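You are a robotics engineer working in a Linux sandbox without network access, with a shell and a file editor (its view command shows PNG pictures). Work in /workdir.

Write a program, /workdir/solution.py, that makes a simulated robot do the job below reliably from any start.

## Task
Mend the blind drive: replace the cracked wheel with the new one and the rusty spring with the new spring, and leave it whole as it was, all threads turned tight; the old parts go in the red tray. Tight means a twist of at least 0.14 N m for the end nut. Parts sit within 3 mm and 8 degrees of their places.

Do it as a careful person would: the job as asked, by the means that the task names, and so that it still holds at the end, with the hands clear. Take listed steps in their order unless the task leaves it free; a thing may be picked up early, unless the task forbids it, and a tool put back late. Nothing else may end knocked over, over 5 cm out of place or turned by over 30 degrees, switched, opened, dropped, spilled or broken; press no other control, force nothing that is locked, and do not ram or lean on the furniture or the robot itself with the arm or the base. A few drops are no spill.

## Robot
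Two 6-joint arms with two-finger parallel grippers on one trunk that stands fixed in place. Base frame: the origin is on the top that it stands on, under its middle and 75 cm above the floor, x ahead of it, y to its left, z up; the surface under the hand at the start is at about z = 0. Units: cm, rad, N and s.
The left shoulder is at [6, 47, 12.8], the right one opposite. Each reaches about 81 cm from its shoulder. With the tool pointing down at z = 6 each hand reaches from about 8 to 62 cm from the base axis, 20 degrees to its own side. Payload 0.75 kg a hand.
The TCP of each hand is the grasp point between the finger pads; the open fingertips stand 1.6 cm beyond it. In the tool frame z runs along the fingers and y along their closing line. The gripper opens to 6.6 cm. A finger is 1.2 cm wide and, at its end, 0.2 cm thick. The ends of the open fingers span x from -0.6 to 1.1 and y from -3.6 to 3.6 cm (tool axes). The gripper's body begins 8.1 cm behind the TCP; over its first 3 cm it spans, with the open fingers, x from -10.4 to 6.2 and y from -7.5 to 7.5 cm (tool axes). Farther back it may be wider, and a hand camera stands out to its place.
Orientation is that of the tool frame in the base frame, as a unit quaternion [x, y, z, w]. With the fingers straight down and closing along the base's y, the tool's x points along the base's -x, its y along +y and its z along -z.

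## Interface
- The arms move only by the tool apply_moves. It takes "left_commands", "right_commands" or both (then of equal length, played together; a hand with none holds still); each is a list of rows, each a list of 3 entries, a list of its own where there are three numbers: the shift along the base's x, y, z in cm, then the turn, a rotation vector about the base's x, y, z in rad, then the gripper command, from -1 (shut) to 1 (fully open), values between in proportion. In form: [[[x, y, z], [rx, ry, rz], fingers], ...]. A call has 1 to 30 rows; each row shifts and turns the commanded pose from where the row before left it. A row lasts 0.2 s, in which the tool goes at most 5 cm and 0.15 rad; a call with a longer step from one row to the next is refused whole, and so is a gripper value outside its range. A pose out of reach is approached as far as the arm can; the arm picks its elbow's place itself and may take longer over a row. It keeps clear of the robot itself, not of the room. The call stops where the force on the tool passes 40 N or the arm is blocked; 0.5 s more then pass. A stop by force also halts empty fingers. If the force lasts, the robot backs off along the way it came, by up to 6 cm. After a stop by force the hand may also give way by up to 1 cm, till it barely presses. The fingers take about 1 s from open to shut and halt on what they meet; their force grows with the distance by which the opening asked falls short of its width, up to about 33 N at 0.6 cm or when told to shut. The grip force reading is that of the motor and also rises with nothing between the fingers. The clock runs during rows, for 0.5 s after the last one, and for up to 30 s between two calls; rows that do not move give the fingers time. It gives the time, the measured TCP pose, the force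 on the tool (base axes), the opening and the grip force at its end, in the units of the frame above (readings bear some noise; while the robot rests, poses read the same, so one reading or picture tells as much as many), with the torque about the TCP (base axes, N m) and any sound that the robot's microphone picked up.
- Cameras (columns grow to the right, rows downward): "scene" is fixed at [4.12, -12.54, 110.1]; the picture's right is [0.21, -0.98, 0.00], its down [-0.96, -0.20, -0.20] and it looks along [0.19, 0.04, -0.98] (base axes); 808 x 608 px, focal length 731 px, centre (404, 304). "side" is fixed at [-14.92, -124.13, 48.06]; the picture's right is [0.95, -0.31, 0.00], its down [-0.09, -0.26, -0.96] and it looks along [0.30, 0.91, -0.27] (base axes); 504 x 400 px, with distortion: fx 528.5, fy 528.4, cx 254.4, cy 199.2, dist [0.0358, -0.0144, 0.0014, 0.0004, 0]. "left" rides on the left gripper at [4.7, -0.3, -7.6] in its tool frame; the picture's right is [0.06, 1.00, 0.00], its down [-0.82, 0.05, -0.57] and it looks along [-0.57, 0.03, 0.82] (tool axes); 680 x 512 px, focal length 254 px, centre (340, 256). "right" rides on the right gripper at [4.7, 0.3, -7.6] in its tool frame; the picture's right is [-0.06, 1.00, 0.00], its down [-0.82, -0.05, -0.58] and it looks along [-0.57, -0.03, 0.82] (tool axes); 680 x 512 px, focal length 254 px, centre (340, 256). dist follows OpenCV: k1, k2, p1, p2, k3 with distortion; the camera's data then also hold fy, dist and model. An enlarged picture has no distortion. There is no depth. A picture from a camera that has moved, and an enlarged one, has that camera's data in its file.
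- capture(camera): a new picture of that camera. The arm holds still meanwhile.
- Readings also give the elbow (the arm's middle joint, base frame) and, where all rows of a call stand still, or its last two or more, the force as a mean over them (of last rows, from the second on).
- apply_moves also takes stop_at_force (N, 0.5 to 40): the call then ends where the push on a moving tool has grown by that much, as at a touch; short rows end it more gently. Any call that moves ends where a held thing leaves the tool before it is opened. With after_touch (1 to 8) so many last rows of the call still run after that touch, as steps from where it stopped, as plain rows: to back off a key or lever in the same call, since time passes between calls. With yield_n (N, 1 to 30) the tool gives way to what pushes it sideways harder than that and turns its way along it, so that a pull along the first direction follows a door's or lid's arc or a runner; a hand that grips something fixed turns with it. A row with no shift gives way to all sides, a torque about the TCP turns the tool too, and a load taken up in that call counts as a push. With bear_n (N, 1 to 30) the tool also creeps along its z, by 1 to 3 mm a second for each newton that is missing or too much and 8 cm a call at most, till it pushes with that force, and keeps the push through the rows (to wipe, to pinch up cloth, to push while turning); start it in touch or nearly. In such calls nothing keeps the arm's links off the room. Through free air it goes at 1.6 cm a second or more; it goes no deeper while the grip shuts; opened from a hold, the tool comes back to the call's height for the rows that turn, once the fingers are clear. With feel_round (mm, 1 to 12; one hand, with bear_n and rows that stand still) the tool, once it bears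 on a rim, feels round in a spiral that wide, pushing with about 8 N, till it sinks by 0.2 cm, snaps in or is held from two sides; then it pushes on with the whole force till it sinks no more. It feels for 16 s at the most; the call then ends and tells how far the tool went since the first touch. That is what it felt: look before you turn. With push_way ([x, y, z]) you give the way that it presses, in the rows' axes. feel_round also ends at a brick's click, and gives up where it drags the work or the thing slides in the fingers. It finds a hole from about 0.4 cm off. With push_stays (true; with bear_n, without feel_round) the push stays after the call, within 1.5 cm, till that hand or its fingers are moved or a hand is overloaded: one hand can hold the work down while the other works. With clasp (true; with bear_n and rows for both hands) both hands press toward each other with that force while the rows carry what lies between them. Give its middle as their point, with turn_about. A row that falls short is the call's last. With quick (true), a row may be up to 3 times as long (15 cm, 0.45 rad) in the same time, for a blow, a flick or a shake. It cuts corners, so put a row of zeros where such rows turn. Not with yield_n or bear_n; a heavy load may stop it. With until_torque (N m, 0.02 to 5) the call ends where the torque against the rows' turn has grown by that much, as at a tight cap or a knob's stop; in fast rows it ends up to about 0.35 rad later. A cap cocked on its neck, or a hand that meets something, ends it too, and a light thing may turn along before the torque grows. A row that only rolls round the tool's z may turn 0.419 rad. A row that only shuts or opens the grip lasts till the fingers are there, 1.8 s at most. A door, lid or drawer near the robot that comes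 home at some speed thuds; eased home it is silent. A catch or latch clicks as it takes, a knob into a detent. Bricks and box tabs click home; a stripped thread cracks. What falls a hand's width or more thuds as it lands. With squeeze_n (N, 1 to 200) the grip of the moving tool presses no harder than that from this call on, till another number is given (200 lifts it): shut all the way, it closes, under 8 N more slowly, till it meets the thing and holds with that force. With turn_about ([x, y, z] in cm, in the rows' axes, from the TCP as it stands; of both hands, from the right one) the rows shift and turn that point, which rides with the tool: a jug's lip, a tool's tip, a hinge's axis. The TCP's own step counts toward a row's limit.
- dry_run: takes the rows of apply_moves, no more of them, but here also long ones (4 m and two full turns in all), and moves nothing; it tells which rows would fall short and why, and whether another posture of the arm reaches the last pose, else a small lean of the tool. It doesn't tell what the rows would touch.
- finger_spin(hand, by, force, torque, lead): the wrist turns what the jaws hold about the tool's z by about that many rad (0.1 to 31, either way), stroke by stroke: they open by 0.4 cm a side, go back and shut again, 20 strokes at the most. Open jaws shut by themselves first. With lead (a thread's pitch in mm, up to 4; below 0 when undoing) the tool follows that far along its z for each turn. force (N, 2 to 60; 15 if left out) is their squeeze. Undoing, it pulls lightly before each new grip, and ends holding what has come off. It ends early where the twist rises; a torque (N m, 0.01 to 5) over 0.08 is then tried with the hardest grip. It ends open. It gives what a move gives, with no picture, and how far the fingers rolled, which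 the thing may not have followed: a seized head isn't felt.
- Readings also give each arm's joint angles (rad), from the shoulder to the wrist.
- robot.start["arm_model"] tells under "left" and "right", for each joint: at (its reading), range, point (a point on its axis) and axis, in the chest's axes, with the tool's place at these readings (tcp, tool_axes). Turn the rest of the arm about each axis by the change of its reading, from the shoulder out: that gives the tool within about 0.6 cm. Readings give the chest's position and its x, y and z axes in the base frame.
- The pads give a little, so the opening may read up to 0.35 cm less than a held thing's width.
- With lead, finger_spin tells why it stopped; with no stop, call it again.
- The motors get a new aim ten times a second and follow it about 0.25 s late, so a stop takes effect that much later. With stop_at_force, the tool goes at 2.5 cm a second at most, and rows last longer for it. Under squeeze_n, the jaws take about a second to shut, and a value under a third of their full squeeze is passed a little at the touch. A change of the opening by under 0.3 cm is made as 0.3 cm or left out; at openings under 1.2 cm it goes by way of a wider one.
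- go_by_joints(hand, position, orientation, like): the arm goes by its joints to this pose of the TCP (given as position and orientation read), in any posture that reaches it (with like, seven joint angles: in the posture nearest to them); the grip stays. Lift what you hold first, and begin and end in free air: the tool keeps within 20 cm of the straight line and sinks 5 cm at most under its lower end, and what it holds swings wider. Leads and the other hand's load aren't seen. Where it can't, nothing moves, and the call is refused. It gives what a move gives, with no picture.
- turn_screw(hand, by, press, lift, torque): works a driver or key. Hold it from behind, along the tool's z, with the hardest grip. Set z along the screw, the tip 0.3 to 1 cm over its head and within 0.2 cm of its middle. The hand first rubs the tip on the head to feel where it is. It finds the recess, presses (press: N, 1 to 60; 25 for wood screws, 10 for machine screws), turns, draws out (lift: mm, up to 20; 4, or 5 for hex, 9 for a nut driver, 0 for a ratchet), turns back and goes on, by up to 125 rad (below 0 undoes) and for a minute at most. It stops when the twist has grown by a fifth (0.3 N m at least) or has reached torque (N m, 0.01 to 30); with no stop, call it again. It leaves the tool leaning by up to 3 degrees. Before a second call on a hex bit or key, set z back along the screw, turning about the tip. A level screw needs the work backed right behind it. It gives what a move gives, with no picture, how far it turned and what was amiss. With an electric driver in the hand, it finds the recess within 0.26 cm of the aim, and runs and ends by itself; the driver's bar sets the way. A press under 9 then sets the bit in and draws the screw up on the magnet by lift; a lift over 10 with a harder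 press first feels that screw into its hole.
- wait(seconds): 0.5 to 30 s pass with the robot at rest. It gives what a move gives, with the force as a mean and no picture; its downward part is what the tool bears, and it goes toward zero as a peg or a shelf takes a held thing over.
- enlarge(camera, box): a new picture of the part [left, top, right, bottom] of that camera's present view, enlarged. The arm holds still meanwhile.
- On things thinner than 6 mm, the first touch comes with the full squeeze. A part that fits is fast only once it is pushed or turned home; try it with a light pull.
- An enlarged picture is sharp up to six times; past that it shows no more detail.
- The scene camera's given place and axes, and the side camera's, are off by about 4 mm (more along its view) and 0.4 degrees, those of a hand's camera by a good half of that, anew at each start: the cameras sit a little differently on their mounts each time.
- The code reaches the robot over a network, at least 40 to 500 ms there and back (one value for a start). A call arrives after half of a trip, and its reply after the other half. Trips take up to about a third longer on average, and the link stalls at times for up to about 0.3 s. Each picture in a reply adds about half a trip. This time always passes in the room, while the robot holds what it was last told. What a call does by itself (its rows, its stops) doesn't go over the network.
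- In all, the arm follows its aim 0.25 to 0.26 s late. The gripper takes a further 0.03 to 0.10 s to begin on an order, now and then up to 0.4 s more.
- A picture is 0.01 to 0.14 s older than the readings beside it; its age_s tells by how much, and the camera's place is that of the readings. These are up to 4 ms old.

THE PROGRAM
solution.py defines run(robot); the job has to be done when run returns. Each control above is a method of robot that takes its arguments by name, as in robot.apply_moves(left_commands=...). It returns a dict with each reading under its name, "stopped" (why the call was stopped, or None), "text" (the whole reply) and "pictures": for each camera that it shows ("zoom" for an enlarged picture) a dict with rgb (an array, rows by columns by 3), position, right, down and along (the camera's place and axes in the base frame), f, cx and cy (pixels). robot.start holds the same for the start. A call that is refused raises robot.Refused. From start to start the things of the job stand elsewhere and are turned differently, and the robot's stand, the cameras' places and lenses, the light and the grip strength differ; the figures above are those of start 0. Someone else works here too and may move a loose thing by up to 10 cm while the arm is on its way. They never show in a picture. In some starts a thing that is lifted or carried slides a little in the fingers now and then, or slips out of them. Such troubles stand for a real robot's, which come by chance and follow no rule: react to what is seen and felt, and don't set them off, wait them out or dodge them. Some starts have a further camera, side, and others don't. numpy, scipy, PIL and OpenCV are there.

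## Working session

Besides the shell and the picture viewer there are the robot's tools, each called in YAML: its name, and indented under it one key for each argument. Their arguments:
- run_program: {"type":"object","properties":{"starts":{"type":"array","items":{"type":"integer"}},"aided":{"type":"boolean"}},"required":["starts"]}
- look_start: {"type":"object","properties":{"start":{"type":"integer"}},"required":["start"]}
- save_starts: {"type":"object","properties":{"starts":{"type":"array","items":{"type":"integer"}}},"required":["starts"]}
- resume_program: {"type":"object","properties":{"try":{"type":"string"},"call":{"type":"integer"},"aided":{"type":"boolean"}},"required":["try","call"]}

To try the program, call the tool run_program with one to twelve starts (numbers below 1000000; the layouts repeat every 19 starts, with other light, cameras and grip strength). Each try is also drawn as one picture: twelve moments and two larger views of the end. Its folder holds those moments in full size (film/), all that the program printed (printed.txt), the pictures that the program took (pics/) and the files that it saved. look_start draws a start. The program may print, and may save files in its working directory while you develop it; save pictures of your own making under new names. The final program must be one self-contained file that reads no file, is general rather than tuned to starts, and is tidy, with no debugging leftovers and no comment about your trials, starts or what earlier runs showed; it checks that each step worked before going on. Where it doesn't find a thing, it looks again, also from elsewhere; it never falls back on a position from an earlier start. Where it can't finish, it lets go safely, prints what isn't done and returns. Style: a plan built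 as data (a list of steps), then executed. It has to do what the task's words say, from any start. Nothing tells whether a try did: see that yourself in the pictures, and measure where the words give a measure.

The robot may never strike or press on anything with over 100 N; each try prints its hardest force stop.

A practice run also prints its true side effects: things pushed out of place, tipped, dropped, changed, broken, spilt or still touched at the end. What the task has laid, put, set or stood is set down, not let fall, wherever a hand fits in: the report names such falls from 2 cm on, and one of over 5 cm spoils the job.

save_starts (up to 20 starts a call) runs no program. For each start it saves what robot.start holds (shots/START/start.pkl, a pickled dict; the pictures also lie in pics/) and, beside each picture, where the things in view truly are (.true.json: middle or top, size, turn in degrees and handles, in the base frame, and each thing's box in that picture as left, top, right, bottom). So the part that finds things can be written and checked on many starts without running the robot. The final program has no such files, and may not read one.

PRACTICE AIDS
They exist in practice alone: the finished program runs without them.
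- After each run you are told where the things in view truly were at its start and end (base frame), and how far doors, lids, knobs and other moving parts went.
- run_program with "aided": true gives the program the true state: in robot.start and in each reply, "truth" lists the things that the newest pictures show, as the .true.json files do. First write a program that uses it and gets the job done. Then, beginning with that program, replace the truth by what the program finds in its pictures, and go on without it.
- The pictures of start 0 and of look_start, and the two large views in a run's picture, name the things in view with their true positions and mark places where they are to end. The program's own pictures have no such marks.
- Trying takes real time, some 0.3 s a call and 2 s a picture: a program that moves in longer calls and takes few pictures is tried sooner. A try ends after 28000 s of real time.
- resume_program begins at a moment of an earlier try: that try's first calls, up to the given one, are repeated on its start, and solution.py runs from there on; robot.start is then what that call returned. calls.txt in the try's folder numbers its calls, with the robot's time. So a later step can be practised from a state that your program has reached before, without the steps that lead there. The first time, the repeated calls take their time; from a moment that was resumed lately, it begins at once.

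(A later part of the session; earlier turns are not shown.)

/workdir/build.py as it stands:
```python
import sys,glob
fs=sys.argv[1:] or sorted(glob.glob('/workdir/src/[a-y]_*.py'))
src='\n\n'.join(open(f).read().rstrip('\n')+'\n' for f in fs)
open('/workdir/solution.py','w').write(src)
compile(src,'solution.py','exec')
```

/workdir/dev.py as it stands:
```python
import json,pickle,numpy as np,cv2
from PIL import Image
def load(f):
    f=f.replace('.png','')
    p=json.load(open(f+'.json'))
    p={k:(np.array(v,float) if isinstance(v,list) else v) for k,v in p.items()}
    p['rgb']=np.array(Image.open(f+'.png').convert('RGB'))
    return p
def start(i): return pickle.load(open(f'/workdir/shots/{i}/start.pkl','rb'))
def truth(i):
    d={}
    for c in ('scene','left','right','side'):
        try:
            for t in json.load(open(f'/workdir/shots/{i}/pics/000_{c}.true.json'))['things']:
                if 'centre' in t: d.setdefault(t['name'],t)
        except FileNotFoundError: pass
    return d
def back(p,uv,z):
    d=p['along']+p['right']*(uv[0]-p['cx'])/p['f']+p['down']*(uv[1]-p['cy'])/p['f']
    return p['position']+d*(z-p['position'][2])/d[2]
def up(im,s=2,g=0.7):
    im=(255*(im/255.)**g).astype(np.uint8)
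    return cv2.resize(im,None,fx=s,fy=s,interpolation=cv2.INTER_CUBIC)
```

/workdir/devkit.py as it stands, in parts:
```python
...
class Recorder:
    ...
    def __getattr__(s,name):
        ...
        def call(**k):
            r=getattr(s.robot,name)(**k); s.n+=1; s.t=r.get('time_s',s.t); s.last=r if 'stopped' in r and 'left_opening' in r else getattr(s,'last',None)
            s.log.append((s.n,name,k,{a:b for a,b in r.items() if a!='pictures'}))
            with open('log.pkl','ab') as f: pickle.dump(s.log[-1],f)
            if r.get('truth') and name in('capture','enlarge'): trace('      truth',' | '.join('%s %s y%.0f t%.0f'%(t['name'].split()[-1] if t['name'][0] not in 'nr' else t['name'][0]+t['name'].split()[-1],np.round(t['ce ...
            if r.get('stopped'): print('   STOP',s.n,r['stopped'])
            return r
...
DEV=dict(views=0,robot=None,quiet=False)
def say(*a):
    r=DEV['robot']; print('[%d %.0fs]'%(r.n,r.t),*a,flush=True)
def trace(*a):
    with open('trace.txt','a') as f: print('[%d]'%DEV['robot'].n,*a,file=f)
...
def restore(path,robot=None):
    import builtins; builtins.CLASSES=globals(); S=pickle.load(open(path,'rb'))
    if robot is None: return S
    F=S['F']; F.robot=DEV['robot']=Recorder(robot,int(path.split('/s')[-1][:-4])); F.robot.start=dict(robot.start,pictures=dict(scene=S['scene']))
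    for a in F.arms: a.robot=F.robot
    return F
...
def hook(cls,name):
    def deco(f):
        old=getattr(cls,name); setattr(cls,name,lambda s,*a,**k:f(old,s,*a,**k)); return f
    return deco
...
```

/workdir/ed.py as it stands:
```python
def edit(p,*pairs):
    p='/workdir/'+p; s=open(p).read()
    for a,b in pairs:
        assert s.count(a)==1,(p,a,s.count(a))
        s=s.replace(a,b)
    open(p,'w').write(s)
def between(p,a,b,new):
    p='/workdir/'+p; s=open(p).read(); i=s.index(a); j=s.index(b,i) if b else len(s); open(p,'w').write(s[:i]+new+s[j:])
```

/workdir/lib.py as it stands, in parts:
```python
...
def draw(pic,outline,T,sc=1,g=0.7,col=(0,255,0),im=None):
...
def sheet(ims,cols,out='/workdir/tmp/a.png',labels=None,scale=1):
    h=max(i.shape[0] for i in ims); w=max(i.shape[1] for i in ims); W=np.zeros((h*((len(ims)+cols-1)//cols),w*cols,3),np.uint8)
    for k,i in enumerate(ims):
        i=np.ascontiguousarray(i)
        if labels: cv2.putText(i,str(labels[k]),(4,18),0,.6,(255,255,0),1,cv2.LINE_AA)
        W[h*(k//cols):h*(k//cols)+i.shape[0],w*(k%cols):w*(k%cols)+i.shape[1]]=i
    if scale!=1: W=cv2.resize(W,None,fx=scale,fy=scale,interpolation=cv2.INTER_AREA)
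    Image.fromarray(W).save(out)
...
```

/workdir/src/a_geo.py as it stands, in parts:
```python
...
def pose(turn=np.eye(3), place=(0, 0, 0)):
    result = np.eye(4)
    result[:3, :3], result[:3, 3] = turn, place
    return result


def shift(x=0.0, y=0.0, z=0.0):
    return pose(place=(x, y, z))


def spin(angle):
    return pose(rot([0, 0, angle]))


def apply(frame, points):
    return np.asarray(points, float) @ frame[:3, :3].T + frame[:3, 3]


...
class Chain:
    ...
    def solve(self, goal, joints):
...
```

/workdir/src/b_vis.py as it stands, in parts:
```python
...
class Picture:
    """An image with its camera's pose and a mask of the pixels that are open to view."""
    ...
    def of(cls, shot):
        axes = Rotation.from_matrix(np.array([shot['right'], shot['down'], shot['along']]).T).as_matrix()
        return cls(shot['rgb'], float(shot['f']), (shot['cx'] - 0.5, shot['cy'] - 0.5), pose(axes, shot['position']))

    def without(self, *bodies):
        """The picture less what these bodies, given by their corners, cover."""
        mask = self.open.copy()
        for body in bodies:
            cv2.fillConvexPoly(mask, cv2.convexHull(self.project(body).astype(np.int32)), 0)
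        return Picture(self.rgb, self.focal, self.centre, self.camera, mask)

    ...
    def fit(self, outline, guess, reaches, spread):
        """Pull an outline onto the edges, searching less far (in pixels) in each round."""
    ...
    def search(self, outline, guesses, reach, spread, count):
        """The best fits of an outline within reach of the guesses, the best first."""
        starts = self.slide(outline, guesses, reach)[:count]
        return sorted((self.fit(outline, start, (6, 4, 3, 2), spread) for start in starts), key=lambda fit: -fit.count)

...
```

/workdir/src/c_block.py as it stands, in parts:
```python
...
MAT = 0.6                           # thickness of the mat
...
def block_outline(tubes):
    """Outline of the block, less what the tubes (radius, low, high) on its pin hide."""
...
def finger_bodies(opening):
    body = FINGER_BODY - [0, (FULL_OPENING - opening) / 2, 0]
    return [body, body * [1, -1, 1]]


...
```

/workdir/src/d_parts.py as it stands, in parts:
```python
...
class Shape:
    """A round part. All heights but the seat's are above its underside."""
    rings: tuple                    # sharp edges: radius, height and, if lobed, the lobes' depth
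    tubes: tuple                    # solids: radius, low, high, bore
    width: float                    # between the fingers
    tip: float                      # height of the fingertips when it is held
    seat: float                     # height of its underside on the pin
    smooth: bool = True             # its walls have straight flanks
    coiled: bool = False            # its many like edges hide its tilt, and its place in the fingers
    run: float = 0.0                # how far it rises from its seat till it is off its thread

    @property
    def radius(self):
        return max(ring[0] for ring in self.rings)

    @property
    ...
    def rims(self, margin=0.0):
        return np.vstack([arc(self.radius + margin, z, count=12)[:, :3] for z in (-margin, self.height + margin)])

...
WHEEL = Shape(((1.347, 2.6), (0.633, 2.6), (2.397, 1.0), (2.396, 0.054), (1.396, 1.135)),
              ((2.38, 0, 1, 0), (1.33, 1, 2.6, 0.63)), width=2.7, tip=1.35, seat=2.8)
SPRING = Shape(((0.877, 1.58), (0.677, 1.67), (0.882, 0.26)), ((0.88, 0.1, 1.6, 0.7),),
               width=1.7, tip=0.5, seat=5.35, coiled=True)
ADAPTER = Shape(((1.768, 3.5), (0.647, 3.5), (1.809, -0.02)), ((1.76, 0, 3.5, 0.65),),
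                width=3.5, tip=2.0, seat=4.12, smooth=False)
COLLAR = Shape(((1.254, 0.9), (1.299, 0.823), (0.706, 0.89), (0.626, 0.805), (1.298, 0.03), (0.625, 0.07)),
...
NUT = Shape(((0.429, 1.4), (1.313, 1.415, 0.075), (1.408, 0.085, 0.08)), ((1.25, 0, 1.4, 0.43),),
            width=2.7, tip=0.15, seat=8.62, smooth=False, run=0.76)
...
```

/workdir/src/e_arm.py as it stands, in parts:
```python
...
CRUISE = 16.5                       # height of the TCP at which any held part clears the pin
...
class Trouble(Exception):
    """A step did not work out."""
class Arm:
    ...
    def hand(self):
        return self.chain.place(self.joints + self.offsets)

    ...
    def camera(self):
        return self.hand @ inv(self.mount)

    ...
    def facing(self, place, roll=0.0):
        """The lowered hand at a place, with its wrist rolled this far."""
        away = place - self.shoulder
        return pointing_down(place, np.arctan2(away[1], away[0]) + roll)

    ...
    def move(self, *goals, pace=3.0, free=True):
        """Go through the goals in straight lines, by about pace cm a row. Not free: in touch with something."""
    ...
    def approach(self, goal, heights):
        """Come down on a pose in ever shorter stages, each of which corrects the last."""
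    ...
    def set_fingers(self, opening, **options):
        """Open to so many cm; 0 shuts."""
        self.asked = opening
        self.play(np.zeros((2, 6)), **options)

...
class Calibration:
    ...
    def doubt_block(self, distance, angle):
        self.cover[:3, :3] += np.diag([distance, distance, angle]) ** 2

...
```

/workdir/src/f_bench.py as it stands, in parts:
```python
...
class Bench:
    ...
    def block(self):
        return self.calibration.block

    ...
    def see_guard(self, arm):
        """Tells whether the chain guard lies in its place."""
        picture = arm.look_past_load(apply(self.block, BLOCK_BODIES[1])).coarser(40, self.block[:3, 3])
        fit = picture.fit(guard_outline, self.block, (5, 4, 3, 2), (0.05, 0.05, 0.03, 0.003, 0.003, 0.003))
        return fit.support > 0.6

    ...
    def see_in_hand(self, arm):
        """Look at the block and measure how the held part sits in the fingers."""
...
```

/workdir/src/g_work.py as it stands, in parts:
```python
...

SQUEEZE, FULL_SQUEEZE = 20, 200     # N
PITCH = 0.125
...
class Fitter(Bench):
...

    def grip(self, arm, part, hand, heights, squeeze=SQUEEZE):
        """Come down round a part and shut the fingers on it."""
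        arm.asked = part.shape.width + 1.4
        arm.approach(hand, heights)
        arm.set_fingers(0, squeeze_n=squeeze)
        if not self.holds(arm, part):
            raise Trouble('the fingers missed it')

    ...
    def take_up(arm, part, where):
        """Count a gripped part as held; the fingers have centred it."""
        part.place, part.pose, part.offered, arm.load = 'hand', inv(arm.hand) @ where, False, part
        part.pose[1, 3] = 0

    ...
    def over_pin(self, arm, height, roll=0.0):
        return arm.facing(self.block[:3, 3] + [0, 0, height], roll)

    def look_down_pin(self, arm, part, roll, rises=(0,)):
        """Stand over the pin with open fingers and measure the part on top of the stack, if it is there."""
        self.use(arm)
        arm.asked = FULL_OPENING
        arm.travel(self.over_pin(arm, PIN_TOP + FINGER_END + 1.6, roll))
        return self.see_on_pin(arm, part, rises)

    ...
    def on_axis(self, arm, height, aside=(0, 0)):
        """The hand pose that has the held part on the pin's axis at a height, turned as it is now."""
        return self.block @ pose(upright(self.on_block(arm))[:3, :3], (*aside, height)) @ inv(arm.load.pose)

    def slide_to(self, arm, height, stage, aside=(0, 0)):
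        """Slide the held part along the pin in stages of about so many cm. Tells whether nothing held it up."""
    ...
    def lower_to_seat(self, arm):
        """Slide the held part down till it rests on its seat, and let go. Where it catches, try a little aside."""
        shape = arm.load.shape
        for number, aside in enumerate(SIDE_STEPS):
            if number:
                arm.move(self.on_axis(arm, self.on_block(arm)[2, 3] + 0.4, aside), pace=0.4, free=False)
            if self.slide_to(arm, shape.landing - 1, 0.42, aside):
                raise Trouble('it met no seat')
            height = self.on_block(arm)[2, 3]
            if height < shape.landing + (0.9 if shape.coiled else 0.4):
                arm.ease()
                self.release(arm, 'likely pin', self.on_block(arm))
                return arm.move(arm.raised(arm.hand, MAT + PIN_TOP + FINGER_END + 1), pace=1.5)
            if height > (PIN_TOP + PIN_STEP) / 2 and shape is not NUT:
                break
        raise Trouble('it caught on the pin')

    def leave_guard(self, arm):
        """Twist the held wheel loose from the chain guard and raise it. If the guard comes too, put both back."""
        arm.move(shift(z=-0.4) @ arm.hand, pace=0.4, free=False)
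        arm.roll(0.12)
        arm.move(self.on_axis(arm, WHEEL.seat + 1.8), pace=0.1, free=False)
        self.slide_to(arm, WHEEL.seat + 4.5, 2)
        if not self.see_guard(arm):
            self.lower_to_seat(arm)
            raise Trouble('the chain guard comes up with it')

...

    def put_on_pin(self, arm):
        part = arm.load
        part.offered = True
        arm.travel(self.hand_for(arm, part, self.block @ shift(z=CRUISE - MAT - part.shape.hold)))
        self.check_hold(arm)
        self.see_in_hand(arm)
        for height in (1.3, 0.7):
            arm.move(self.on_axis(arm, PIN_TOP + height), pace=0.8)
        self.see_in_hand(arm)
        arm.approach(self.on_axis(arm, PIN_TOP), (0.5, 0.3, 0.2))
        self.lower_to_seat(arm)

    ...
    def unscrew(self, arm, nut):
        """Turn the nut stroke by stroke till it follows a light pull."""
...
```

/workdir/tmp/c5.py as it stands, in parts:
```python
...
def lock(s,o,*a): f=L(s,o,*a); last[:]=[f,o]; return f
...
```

```bash
cd /workdir; cat > tmp/gd2.py <<'E'
import sys; sys.path.insert(0,'/workdir')
from lib import *
import re,builtins
exec(open('/workdir/devkit.py').read().split('MM=')[0])
rows=[]; ims=[]; labs=[]
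for run in sorted(glob.glob('/workdir/runs/020_*')):
    R={int(m[1]):(m[2],int(m[3])) for l in open(run+'/printed.txt') for m in [re.search(r'\[(\d+) \d+s\] RES \w+ (\w+) rel \S+ g \[.*?\] \S+ (\d+)',l)] if m}
    L=[]
    with open(run+'/log.pkl','rb') as f:
        while True:
            try: L.append(pickle.load(f))
            except EOFError: break
    side=[e for e in L if e[0]==min(R)][0][2]['camera']
    caps=[e[0] for e in L if e[1]=='capture' and e[2]['camera']==side]
    files=[f for f in sorted(glob.glob(run+f'/pics/*_{side}.png')) if '/000_' not in f]
    if len(caps)!=len(files): print(run,len(caps),len(files)); caps=caps[-len(files):]; files=files[-len(caps):]
    F=restore(sorted(glob.glob(run+'/s*.pkl'),key=lambda f:abs(int(f.split('/s')[-1][:-4])-min(R)))[0])['F']; a=[x for x in F.arms if x.side==side][0]
    for n,f in zip(caps,files):
        if n not in R or R[n][1]<3: continue
        pic=Picture.of(load(f)); a.joints=a.chain.solve(pic.camera@a.told_mount,a.chain.solve(a.facing(F.block[:3,3]+[0,0,8]),a.joints)); pic.camera=a.camera
        pic=pic.without(*[apply(a.hand,b) for b in finger_bodies(2.7)],apply(shift(*a.hand[:2,3],a.hand[2,3]-WHEEL.hold-.1),WHEEL.rims(.1)))
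        B=pic.lock(block_outline([]),[F.block@spin(t) for t in(-.05,0,.05)],1.5,(2,2,2,.1,.1,.1),(11,40))
        x=pic.fit(guard_outline,B.pose,(5,4,3,2),(0.05,0.05,0.03,.003,.003,.003))
        y=max((pic.fit(guard_outline,B.pose@shift(z=z),(5,4,3,2),(0.05,0.05,0.1,.02,.02,.003)) for z in(1.6,1.9,2.2)),key=lambda f:f.support)
        z=max((pic.fit(guard_outline,B.pose@shift(z=z),(5,4,3,2),(0.15,0.15,0.5,.1,.1,.003)) for z in(1.3,2)),key=lambda f:f.support)
        print(run[-3:],n,R[n],'block %.2f  home %.2f raised %.2f loose %.2f at %.2f'%(B.support,x.support,y.support,z.support,(inv(B.pose)@z.pose)[2,3]))
        if len(ims)<6: ims.append(draw(pic,guard_outline,x.pose,2)[300:900,380:980]); labs.append(R[n])
sheet(ims,3,labels=labs,scale=.8)
E
python3 tmp/gd2.py
```

```text
122 297 ('CLING', 9) block 0.86  home 0.49 raised 0.49 loose 0.57 at 1.24
122 381 ('CLING', 7) block 0.84  home 0.50 raised 0.58 loose 0.56 at 1.09
144 503 ('CLING', 9) block 0.91  home 0.59 raised 0.62 loose 0.65 at 1.20
244 365 ('CLING', 10) block 0.91  home 0.68 raised 0.64 loose 0.67 at 0.89
244 421 ('CLING', 9) block 0.87  home 0.66 raised 0.44 loose 0.51 at 1.17
244 494 ('CLING', 10) block 0.95  home 0.63 raised 0.52 loose 0.65 at 0.70
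284 254 ('CLING', 10) block 0.90  home 0.65 raised 0.46 loose 0.73 at 0.79
284 270 ('CLING', 9) block 0.95  home 0.62 raised 0.56 loose 0.70 at 0.84
284 340 ('CLING', 8) block 0.91  home 0.49 raised 0.58 loose 0.64 at 0.63
327 199 ('CLING', 9) block 0.90  home 0.61 raised 0.49 loose 0.65 at 1.62
327 263 ('CLING', 10) block 0.87  home 0.61 raised 0.53 loose 0.66 at 1.00
327 291 ('CLING', 10) block 0.94  home 0.66 raised 0.52 loose 0.56 at 1.29
327 342 ('CLING', 10) block 0.93  home 0.64 raised 0.59 loose 0.62 at 1.34
327 419 ('CLING', 10) block 0.95  home 0.72 raised 0.55 loose 0.58 at 1.26
327 448 ('CLING', 10) block 0.88  home 0.62 raised 0.58 loose 0.75 at 0.96
```

```bash
cd /workdir; grep -h "see guard" runs/016_*/trace.txt runs/019_*/trace.txt | awk '{print $4,$5}' | sort -n | tr '\n' ';'; echo; grep -B3 "see guard" runs/019_start244/trace.txt | grep -A1 truth | cut -c1-200 | head -30
```

```text
0.08 9;0.08 9;0.09 10;0.09 10;0.09 10;0.09 9;0.09 9;0.10 10;0.10 11;0.10 11;0.10 11;0.11 11;0.11 12;0.11 12;0.11 12;0.11 12;0.11 12;0.12 13;0.12 13;0.12 13;0.12 13;0.13 13;0.13 14;0.13 14;0.13 14;0.13 14;0.13 14;0.14 14;0.14 15;0.14 15;0.14 15;0.15 16;0.15 16;0.15 16;0.16 16;0.16 16;0.16 17;0.16 17;0.19 19;0.19 21;0.20 21;0.20 22;0.21 22;0.22 23;0.23 24;0.78 81;0.80 78;0.81 91;0.87 97;0.88 98;0.90 97;0.90 99;0.92 103;0.92 98;0.93 102;0.93 95;0.94 103;0.94 104;0.94 110;0.95 95;
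[204]       truth block [37.1, 15.9, 5.8] y-96 t0 | guard [37.1, 15.9, 8.2] y-89 t0 | nwheel [24.3, 24.0, 1.9] y27 t0 | nspring [32.8, 6.0, 1.5] y-171 t0 | adapter [18.2, 13.6, 2.4] y-119 t0 | collar 
[204]    see guard 0.10 11 [ 0.1 -0.2  0.   0.   0.  -0. ]
--
[236]       truth block [37.1, 15.9, 5.8] y-96 t0 | guard [37.1, 15.9, 8.3] y-82 t0 | nwheel [24.3, 24.0, 1.9] y27 t0 | nspring [32.8, 6.0, 1.5] y-171 t0 | adapter [18.2, 13.6, 2.4] y-119 t0 | collar 
[236]    see guard 0.11 12 [ 0.1 -0.1  0.   0.   0.  -0. ]
--
[268]       truth block [37.1, 15.9, 5.8] y-96 t0 | guard [37.1, 15.8, 8.1] y-77 t0 | nwheel [24.3, 24.0, 1.9] y27 t0 | nspring [32.8, 6.0, 1.5] y-171 t0 | adapter [18.2, 13.6, 2.4] y-119 t0 | collar 
[268]    see guard 0.14 15 [ 0.1 -0.1  0.   0.   0.  -0. ]
--
[301]       truth block [37.1, 15.8, 5.8] y-96 t0 | guard [37.1, 15.8, 8.4] y-71 t0 | nwheel [24.3, 24.0, 1.9] y27 t0 | nspring [32.8, 6.0, 1.5] y-171 t0 | adapter [18.2, 13.6, 2.4] y-119 t0 | collar 
[301]    see guard 0.13 14 [ 0. -0. -0.  0.  0. -0.]
--
[333]       truth block [37.1, 15.8, 5.8] y-96 t0 | guard [37.2, 15.9, 8.3] y-66 t0 | nwheel [24.4, 24.0, 1.9] y27 t0 | nspring [32.8, 6.0, 1.5] y-171 t0 | adapter [18.2, 13.6, 2.4] y-119 t0 | collar 
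[333]    see guard 0.12 13 [ 0.2 -0.2  0.   0.   0.  -0. ]
--
[366]       truth block [37.1, 15.8, 5.8] y-96 t0 | guard [37.2, 15.8, 8.3] y-60 t0 | nwheel [24.4, 24.0, 1.9] y27 t0 | nspring [32.8, 6.0, 1.5] y-171 t0 | adapter [18.3, 13.6, 2.4] y-119 t0 | collar 
[366]    see guard 0.14 15 [ 0.2 -0.2  0.   0.   0.  -0. ]
--
[398]       truth block [37.2, 15.8, 5.8] y-96 t0 | guard [37.2, 15.8, 8.3] y-53 t0 | nwheel [24.4, 24.0, 1.9] y27 t0 | nspring [32.8, 6.0, 1.5] y-171 t0 | adapter [18.3, 13.6, 2.4] y-119 t0 | collar 
[398]    see guard 0.09 10 [ 0.1  0.1  0.  -0.   0.   0. ]
--
[431]       truth block [37.2, 15.8, 5.8] y-96 t0 | guard [37.2, 15.8, 8.3] y-49 t0 | nwheel [24.4, 24.0, 1.9] y27 t0 | nspring [32.8, 6.0, 1.5] y-171 t0 | adapter [18.3, 13.6, 2.4] y-119 t0 | collar 
[431]    see guard 0.09 10 [ 0.   0.1  0.  -0.   0.   0. ]
```

View /workdir/tmp/a.png

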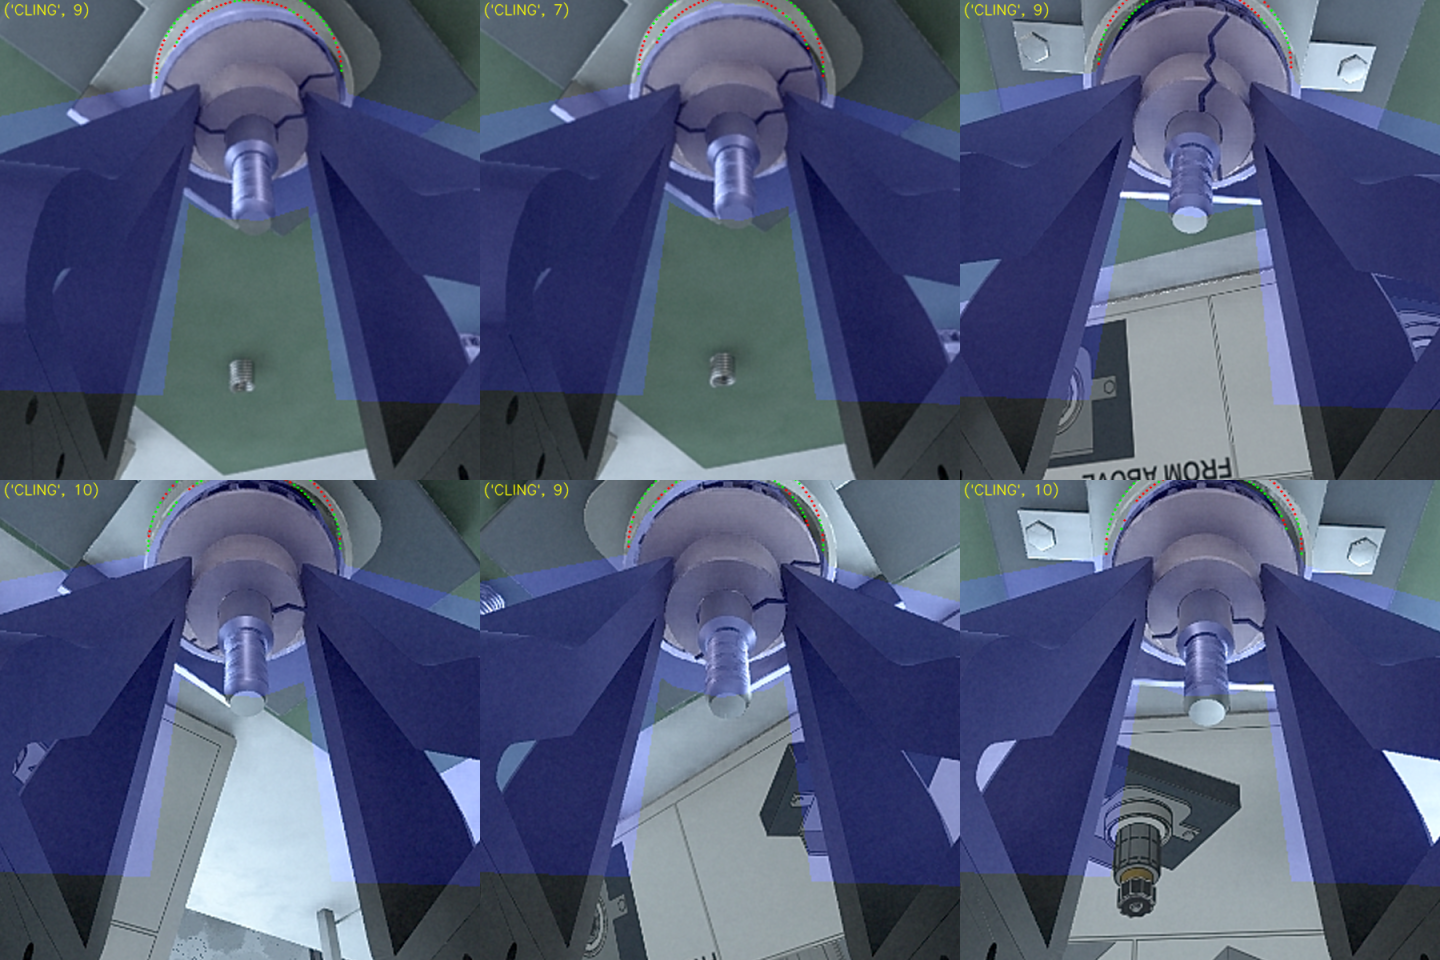

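```bash
cd /workdir; cat > tmp/e.py <<'E'
import sys; sys.path.insert(0,'/workdir')
from ed import edit,between
g='/workdir/src/g_work.py'
edit(g,("SQUEEZE, FULL_SQUEEZE = 20, 200     # N","LIGHT_SQUEEZE, SQUEEZE, FULL_SQUEEZE = 6, 20, 200      # N"),
('''    def grip(self, arm, part, hand, heights, squeeze=SQUEEZE):
        """Come down round a part and shut the fingers on it."""
        arm.asked = part.shape.width + 1.4
        arm.approach(hand, heights)
''','''    def grip(self, arm, part, hand, heights, squeeze=SQUEEZE, rise=0.0):
        """Come down round a part, go back up by any rise, and shut the fingers on it."""
        arm.asked = part.shape.width + 1.4
        arm.approach(hand, heights)
        if rise:
            arm.move(shift(z=heights[-1] + rise) @ hand, pace=0.3)
'''),
("            if height < shape.landing + (0.9 if shape.coiled else 0.4):","            if height < shape.landing + shape.slack:"))
s=open(g).read()
a=s.index("    def leave_guard"); b=s.index("    def put_on_pin")
s=s[:a]+'''    def lift_wheel(self, arm, wheel, height):
        """Raise a wheel out of the chain guard. If the guard comes too, put both back.

        They cling when pressed together, so a rising hand grips the wheel lightly and lifts it slowly.
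        """
        self.grip(arm, wheel, self.over_pin(arm, height + WHEEL.hold), (2.2, 1, 0.3, -0.15), LIGHT_SQUEEZE, rise=0.3)
        self.take_up(arm, wheel, self.block @ shift(z=height))
        arm.move(self.on_axis(arm, height + 0.7), pace=0.04, free=False)
        arm.set_fingers(0, squeeze_n=SQUEEZE)
        self.slide_to(arm, WHEEL.seat + 4, 2)
        if not self.see_guard(arm):
            self.lower_to_seat(arm)
            raise Trouble('the chain guard comes up with it')

    def take_off_pin(self, arm, part):
        if part.shape is NUT:
            self.unscrew(arm, part)
        else:
            if not self.look_down_pin(arm, part, 0):
                raise Trouble('it is not seen on the pin')
            height = max(part.shape.seat, part.pose[2, 3] - 0.15)
            if part.shape is WHEEL:
                self.lift_wheel(arm, part, height)
            else:
                self.grip(arm, part, self.over_pin(arm, height + part.shape.hold), (2.2, 1, 0.3, 0))
                self.take_up(arm, part, self.block @ shift(z=height))
        self.slide_to(arm, CRUISE - MAT - part.shape.hold, 2)
        self.calibration.doubt_block(0.15, 0.01)
        self.see_in_hand(arm)

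'''+s[b:]
open(g,'w').write(s)
d='/workdir/src/d_parts.py'
edit(d,("    smooth: bool = True  ","    slack: float = 0.4              # if the pin seems to stop it within this much of its seat, it is there\n    smooth: bool = True  "),
("width=2.7, tip=1.35, seat=2.8)","width=2.7, tip=1.35, seat=2.8, slack=1.5)"),
("seat=5.35, coiled=True)","seat=5.35, slack=0.9, coiled=True)"),
("seat=4.12, smooth=False)","seat=4.12, slack=0.7, smooth=False)"))
E
python3 tmp/e.py; python3 build.py src/[a-y]_*.py devkit.py; awk 'length>120{print FILENAME": "FNR}' src/*.py; (timeout 500 python3 fake.py 0 2>&1 | tail -8 | cut -c1-260)
```

```text
[402 621s] end nut table -> pin
[411 638s] end nut hand -> pin
[428 664s] end nut likely pin -> pin
[430 665s] end nut pin -> tight
   STOP 487 torque
The blind drive is mended.
calls 512 pictures 74 sim 819 s real 38 s nut turned -0.50
cracked wheel [2.27 0.23 0.4 ]; new wheel [0.  0.  2.8]; rusty spring [-3.14  0.08  0.4 ]; new spring [0.   0.   5.35]; tube adapter [0.   0.   4.12]; brass collar [0.   0.   7.64]; end nut [0.   0.   8.61]Traceback (most recent call last):
  File "/workdir/tmp/e.py", line 4, in <module>
    edit(g,("SQUEEZE, FULL_SQUEEZE = 20, 200     # N","LIGHT_SQUEEZE, SQUEEZE, FULL_SQUEEZE = 6, 20, 200      # N"),
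    ~~~~^^^^^^^^^^^^^^^^^^^^^^^^^^^^^^^^^^^^^^^^^^^^^^^^^^^^^^^^^^^^^^^^^^^^^^^^^^^^^^^^^^^^^^^^^^^^^^^^^^^^^^^^^^^^
    ('''    def grip(self, arm, part, hand, heights, squeeze=SQUEEZE):
    ^^^^^^^^^^^^^^^^^^^^^^^^^^^^^^^^^^^^^^^^^^^^^^^^^^^^^^^^^^^^^^^^^^
    ...<9 lines>...
    '''),
    ^^^^^
    ("            if height < shape.landing + (0.9 if shape.coiled else 0.4):","            if height < shape.landing + shape.slack:"))
    ^^^^^^^^^^^^^^^^^^^^^^^^^^^^^^^^^^^^^^^^^^^^^^^^^^^^^^^^^^^^^^^^^^^^^^^^^^^^^^^^^^^^^^^^^^^^^^^^^^^^^^^^^^^^^^^^^^^^^^^^^^^^^^^^^^^
  File "/workdir/ed.py", line 2, in edit
    p='/workdir/'+p; s=open(p).read()
                       ~~~~^^^
FileNotFoundError: [Errno 2] No such file or directory: '/workdir//workdir/src/g_work.py'
```

```bash
cd /workdir; sed -i "s#g='/workdir/src/g_work.py'#g='src/g_work.py'#; s#d='/workdir/src/d_parts.py'#d='src/d_parts.py'#" tmp/e.py; python3 tmp/e.py && python3 build.py src/[a-y]_*.py devkit.py; awk 'length>120{print FILENAME": "FNR}' src/*.py; grep -c lift_wheel solution.py; (timeout 500 python3 fake.py 0 2>&1 | tail -4 | cut -c1-260); cat src/a_geo.py | sed -n 75,140p
```

```text
2
   STOP 484 torque
The blind drive is mended.
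calls 509 pictures 74 sim 816 s real 38 s nut turned -0.45
cracked wheel [2.31 0.19 0.4 ]; new wheel [0.  0.  2.8]; rusty spring [-3.14  0.08  0.4 ]; new spring [0.   0.   5.35]; tube adapter [0.   0.   4.12]; brass collar [0.   0.   7.64]; end nut [0.   0.   8.61]


def lean_of(hand):
    return np.pi - tilt_of(hand)


def upright(frame):
    """The frame stood straight, with its place and its turn about the vertical kept."""
    return shift(*frame[:3, 3]) @ spin(np.arctan2(frame[1, 0] - frame[0, 1], frame[0, 0] + frame[1, 1]))


def corners(low, high):
    return np.array(list(product(*zip(low, high))), float)


def grid(xs, ys):
    return np.stack(np.meshgrid(xs, ys, [0.0], indexing='ij'), -1)[:, :, 0]


def kalman(state, cover, slope, surprise, noise):
    gain = cover @ slope.T @ inv(slope @ cover @ slope.T + noise)
    cover = cover - gain @ slope @ cover
    return state + gain @ surprise, (cover + cover.T) / 2


class Chain:
    """Kinematics of one arm. On either side, a growing last angle turns a lowered hand anticlockwise."""
    JOINTS = [0, 1, 3, 4, 5, 6]

    def __init__(self, start, side):
        model = start['arm_model'][side]
        chest = pose(np.array(start['chest axes']).T, start['chest position'])
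        tool_axes = Rotation.from_matrix(np.array(model['tool_axes']).T).as_matrix()
        self.tool = chest @ pose(tool_axes, model['tcp'])
        self.points = apply(chest, model['point'])[self.JOINTS]
        axes = unit(np.array(model['axis'])[self.JOINTS] @ chest[:3, :3].T)
        self.signs = np.r_[np.ones(5), -np.sign(axes[5] @ self.tool[:3, 2])]
        self.axes, self.rest = axes * self.signs[:, None], self.joints_of(model['at'])

    def joints_of(self, readings):
        return np.array(readings)[self.JOINTS] * self.signs

    def forward(self, joints):
        """The tool's pose and its Jacobian."""
        frame, axes, points = np.eye(4), [], []
        turns = rot(self.axes * (joints - self.rest)[:, None])
        for axis, point, turn in zip(self.axes, self.points, turns):
            axes.append(frame[:3, :3] @ axis)
            points.append(apply(frame, point))
            frame = frame @ pose(turn, point - turn @ point)
        frame = frame @ self.tool
        return frame, np.hstack([np.cross(axes, frame[:3, 3] - np.array(points)), axes]).T

    def place(self, joints):
        return self.forward(joints)[0]

    def solve(self, goal, joints):
        for _ in range(40):
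            frame, jacobian = self.forward(joints)
            miss = gap(goal, frame)
            if abs(miss).max() < 1e-5:
                break
            step = np.linalg.lstsq(jacobian, miss, rcond=None)[0]
            joints = joints + step * min(1, 0.3 / abs(step).max())
        return joints
```

```bash
cd /workdir; python3 - <<'E'
from ed import edit
edit('devkit.py',("r=DEV['robot']; print('[%d %.0fs]'%(r.n,r.t),*a,flush=True)","r=DEV['robot']; print('[%d %.0fs]'%(r.n,r.t),*a,file=open('said.txt','a'))"),
("if r.get('stopped'): print('   STOP',s.n,r['stopped'])","if r.get('stopped'): trace('   STOP',r['stopped'])"))
E
cat >> devkit.py <<'E'
@hook(Fitter,'recover')
def _(old,F):
    trace('===== recover'); old(F)
E
python3 build.py src/[a-y]_*.py devkit.py; cp -r src old/src_021; (timeout 500 python3 fake.py 5 2>&1 | tail -4 | cut -c1-260)
```

```text
!! off-centre grip new wheel [ 0.27 -0.08  3.01]
The blind drive is mended.
calls 492 pictures 73 sim 808 s real 40 s nut turned -0.45
cracked wheel [ 2.29 -0.09  0.4 ]; new wheel [0.  0.  2.8]; rusty spring [-3.27  0.07  0.4 ]; new spring [0.   0.   5.35]; tube adapter [0.   0.   4.12]; brass collar [0.   0.   7.64]; end nut [0.   0.   8.61]
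```

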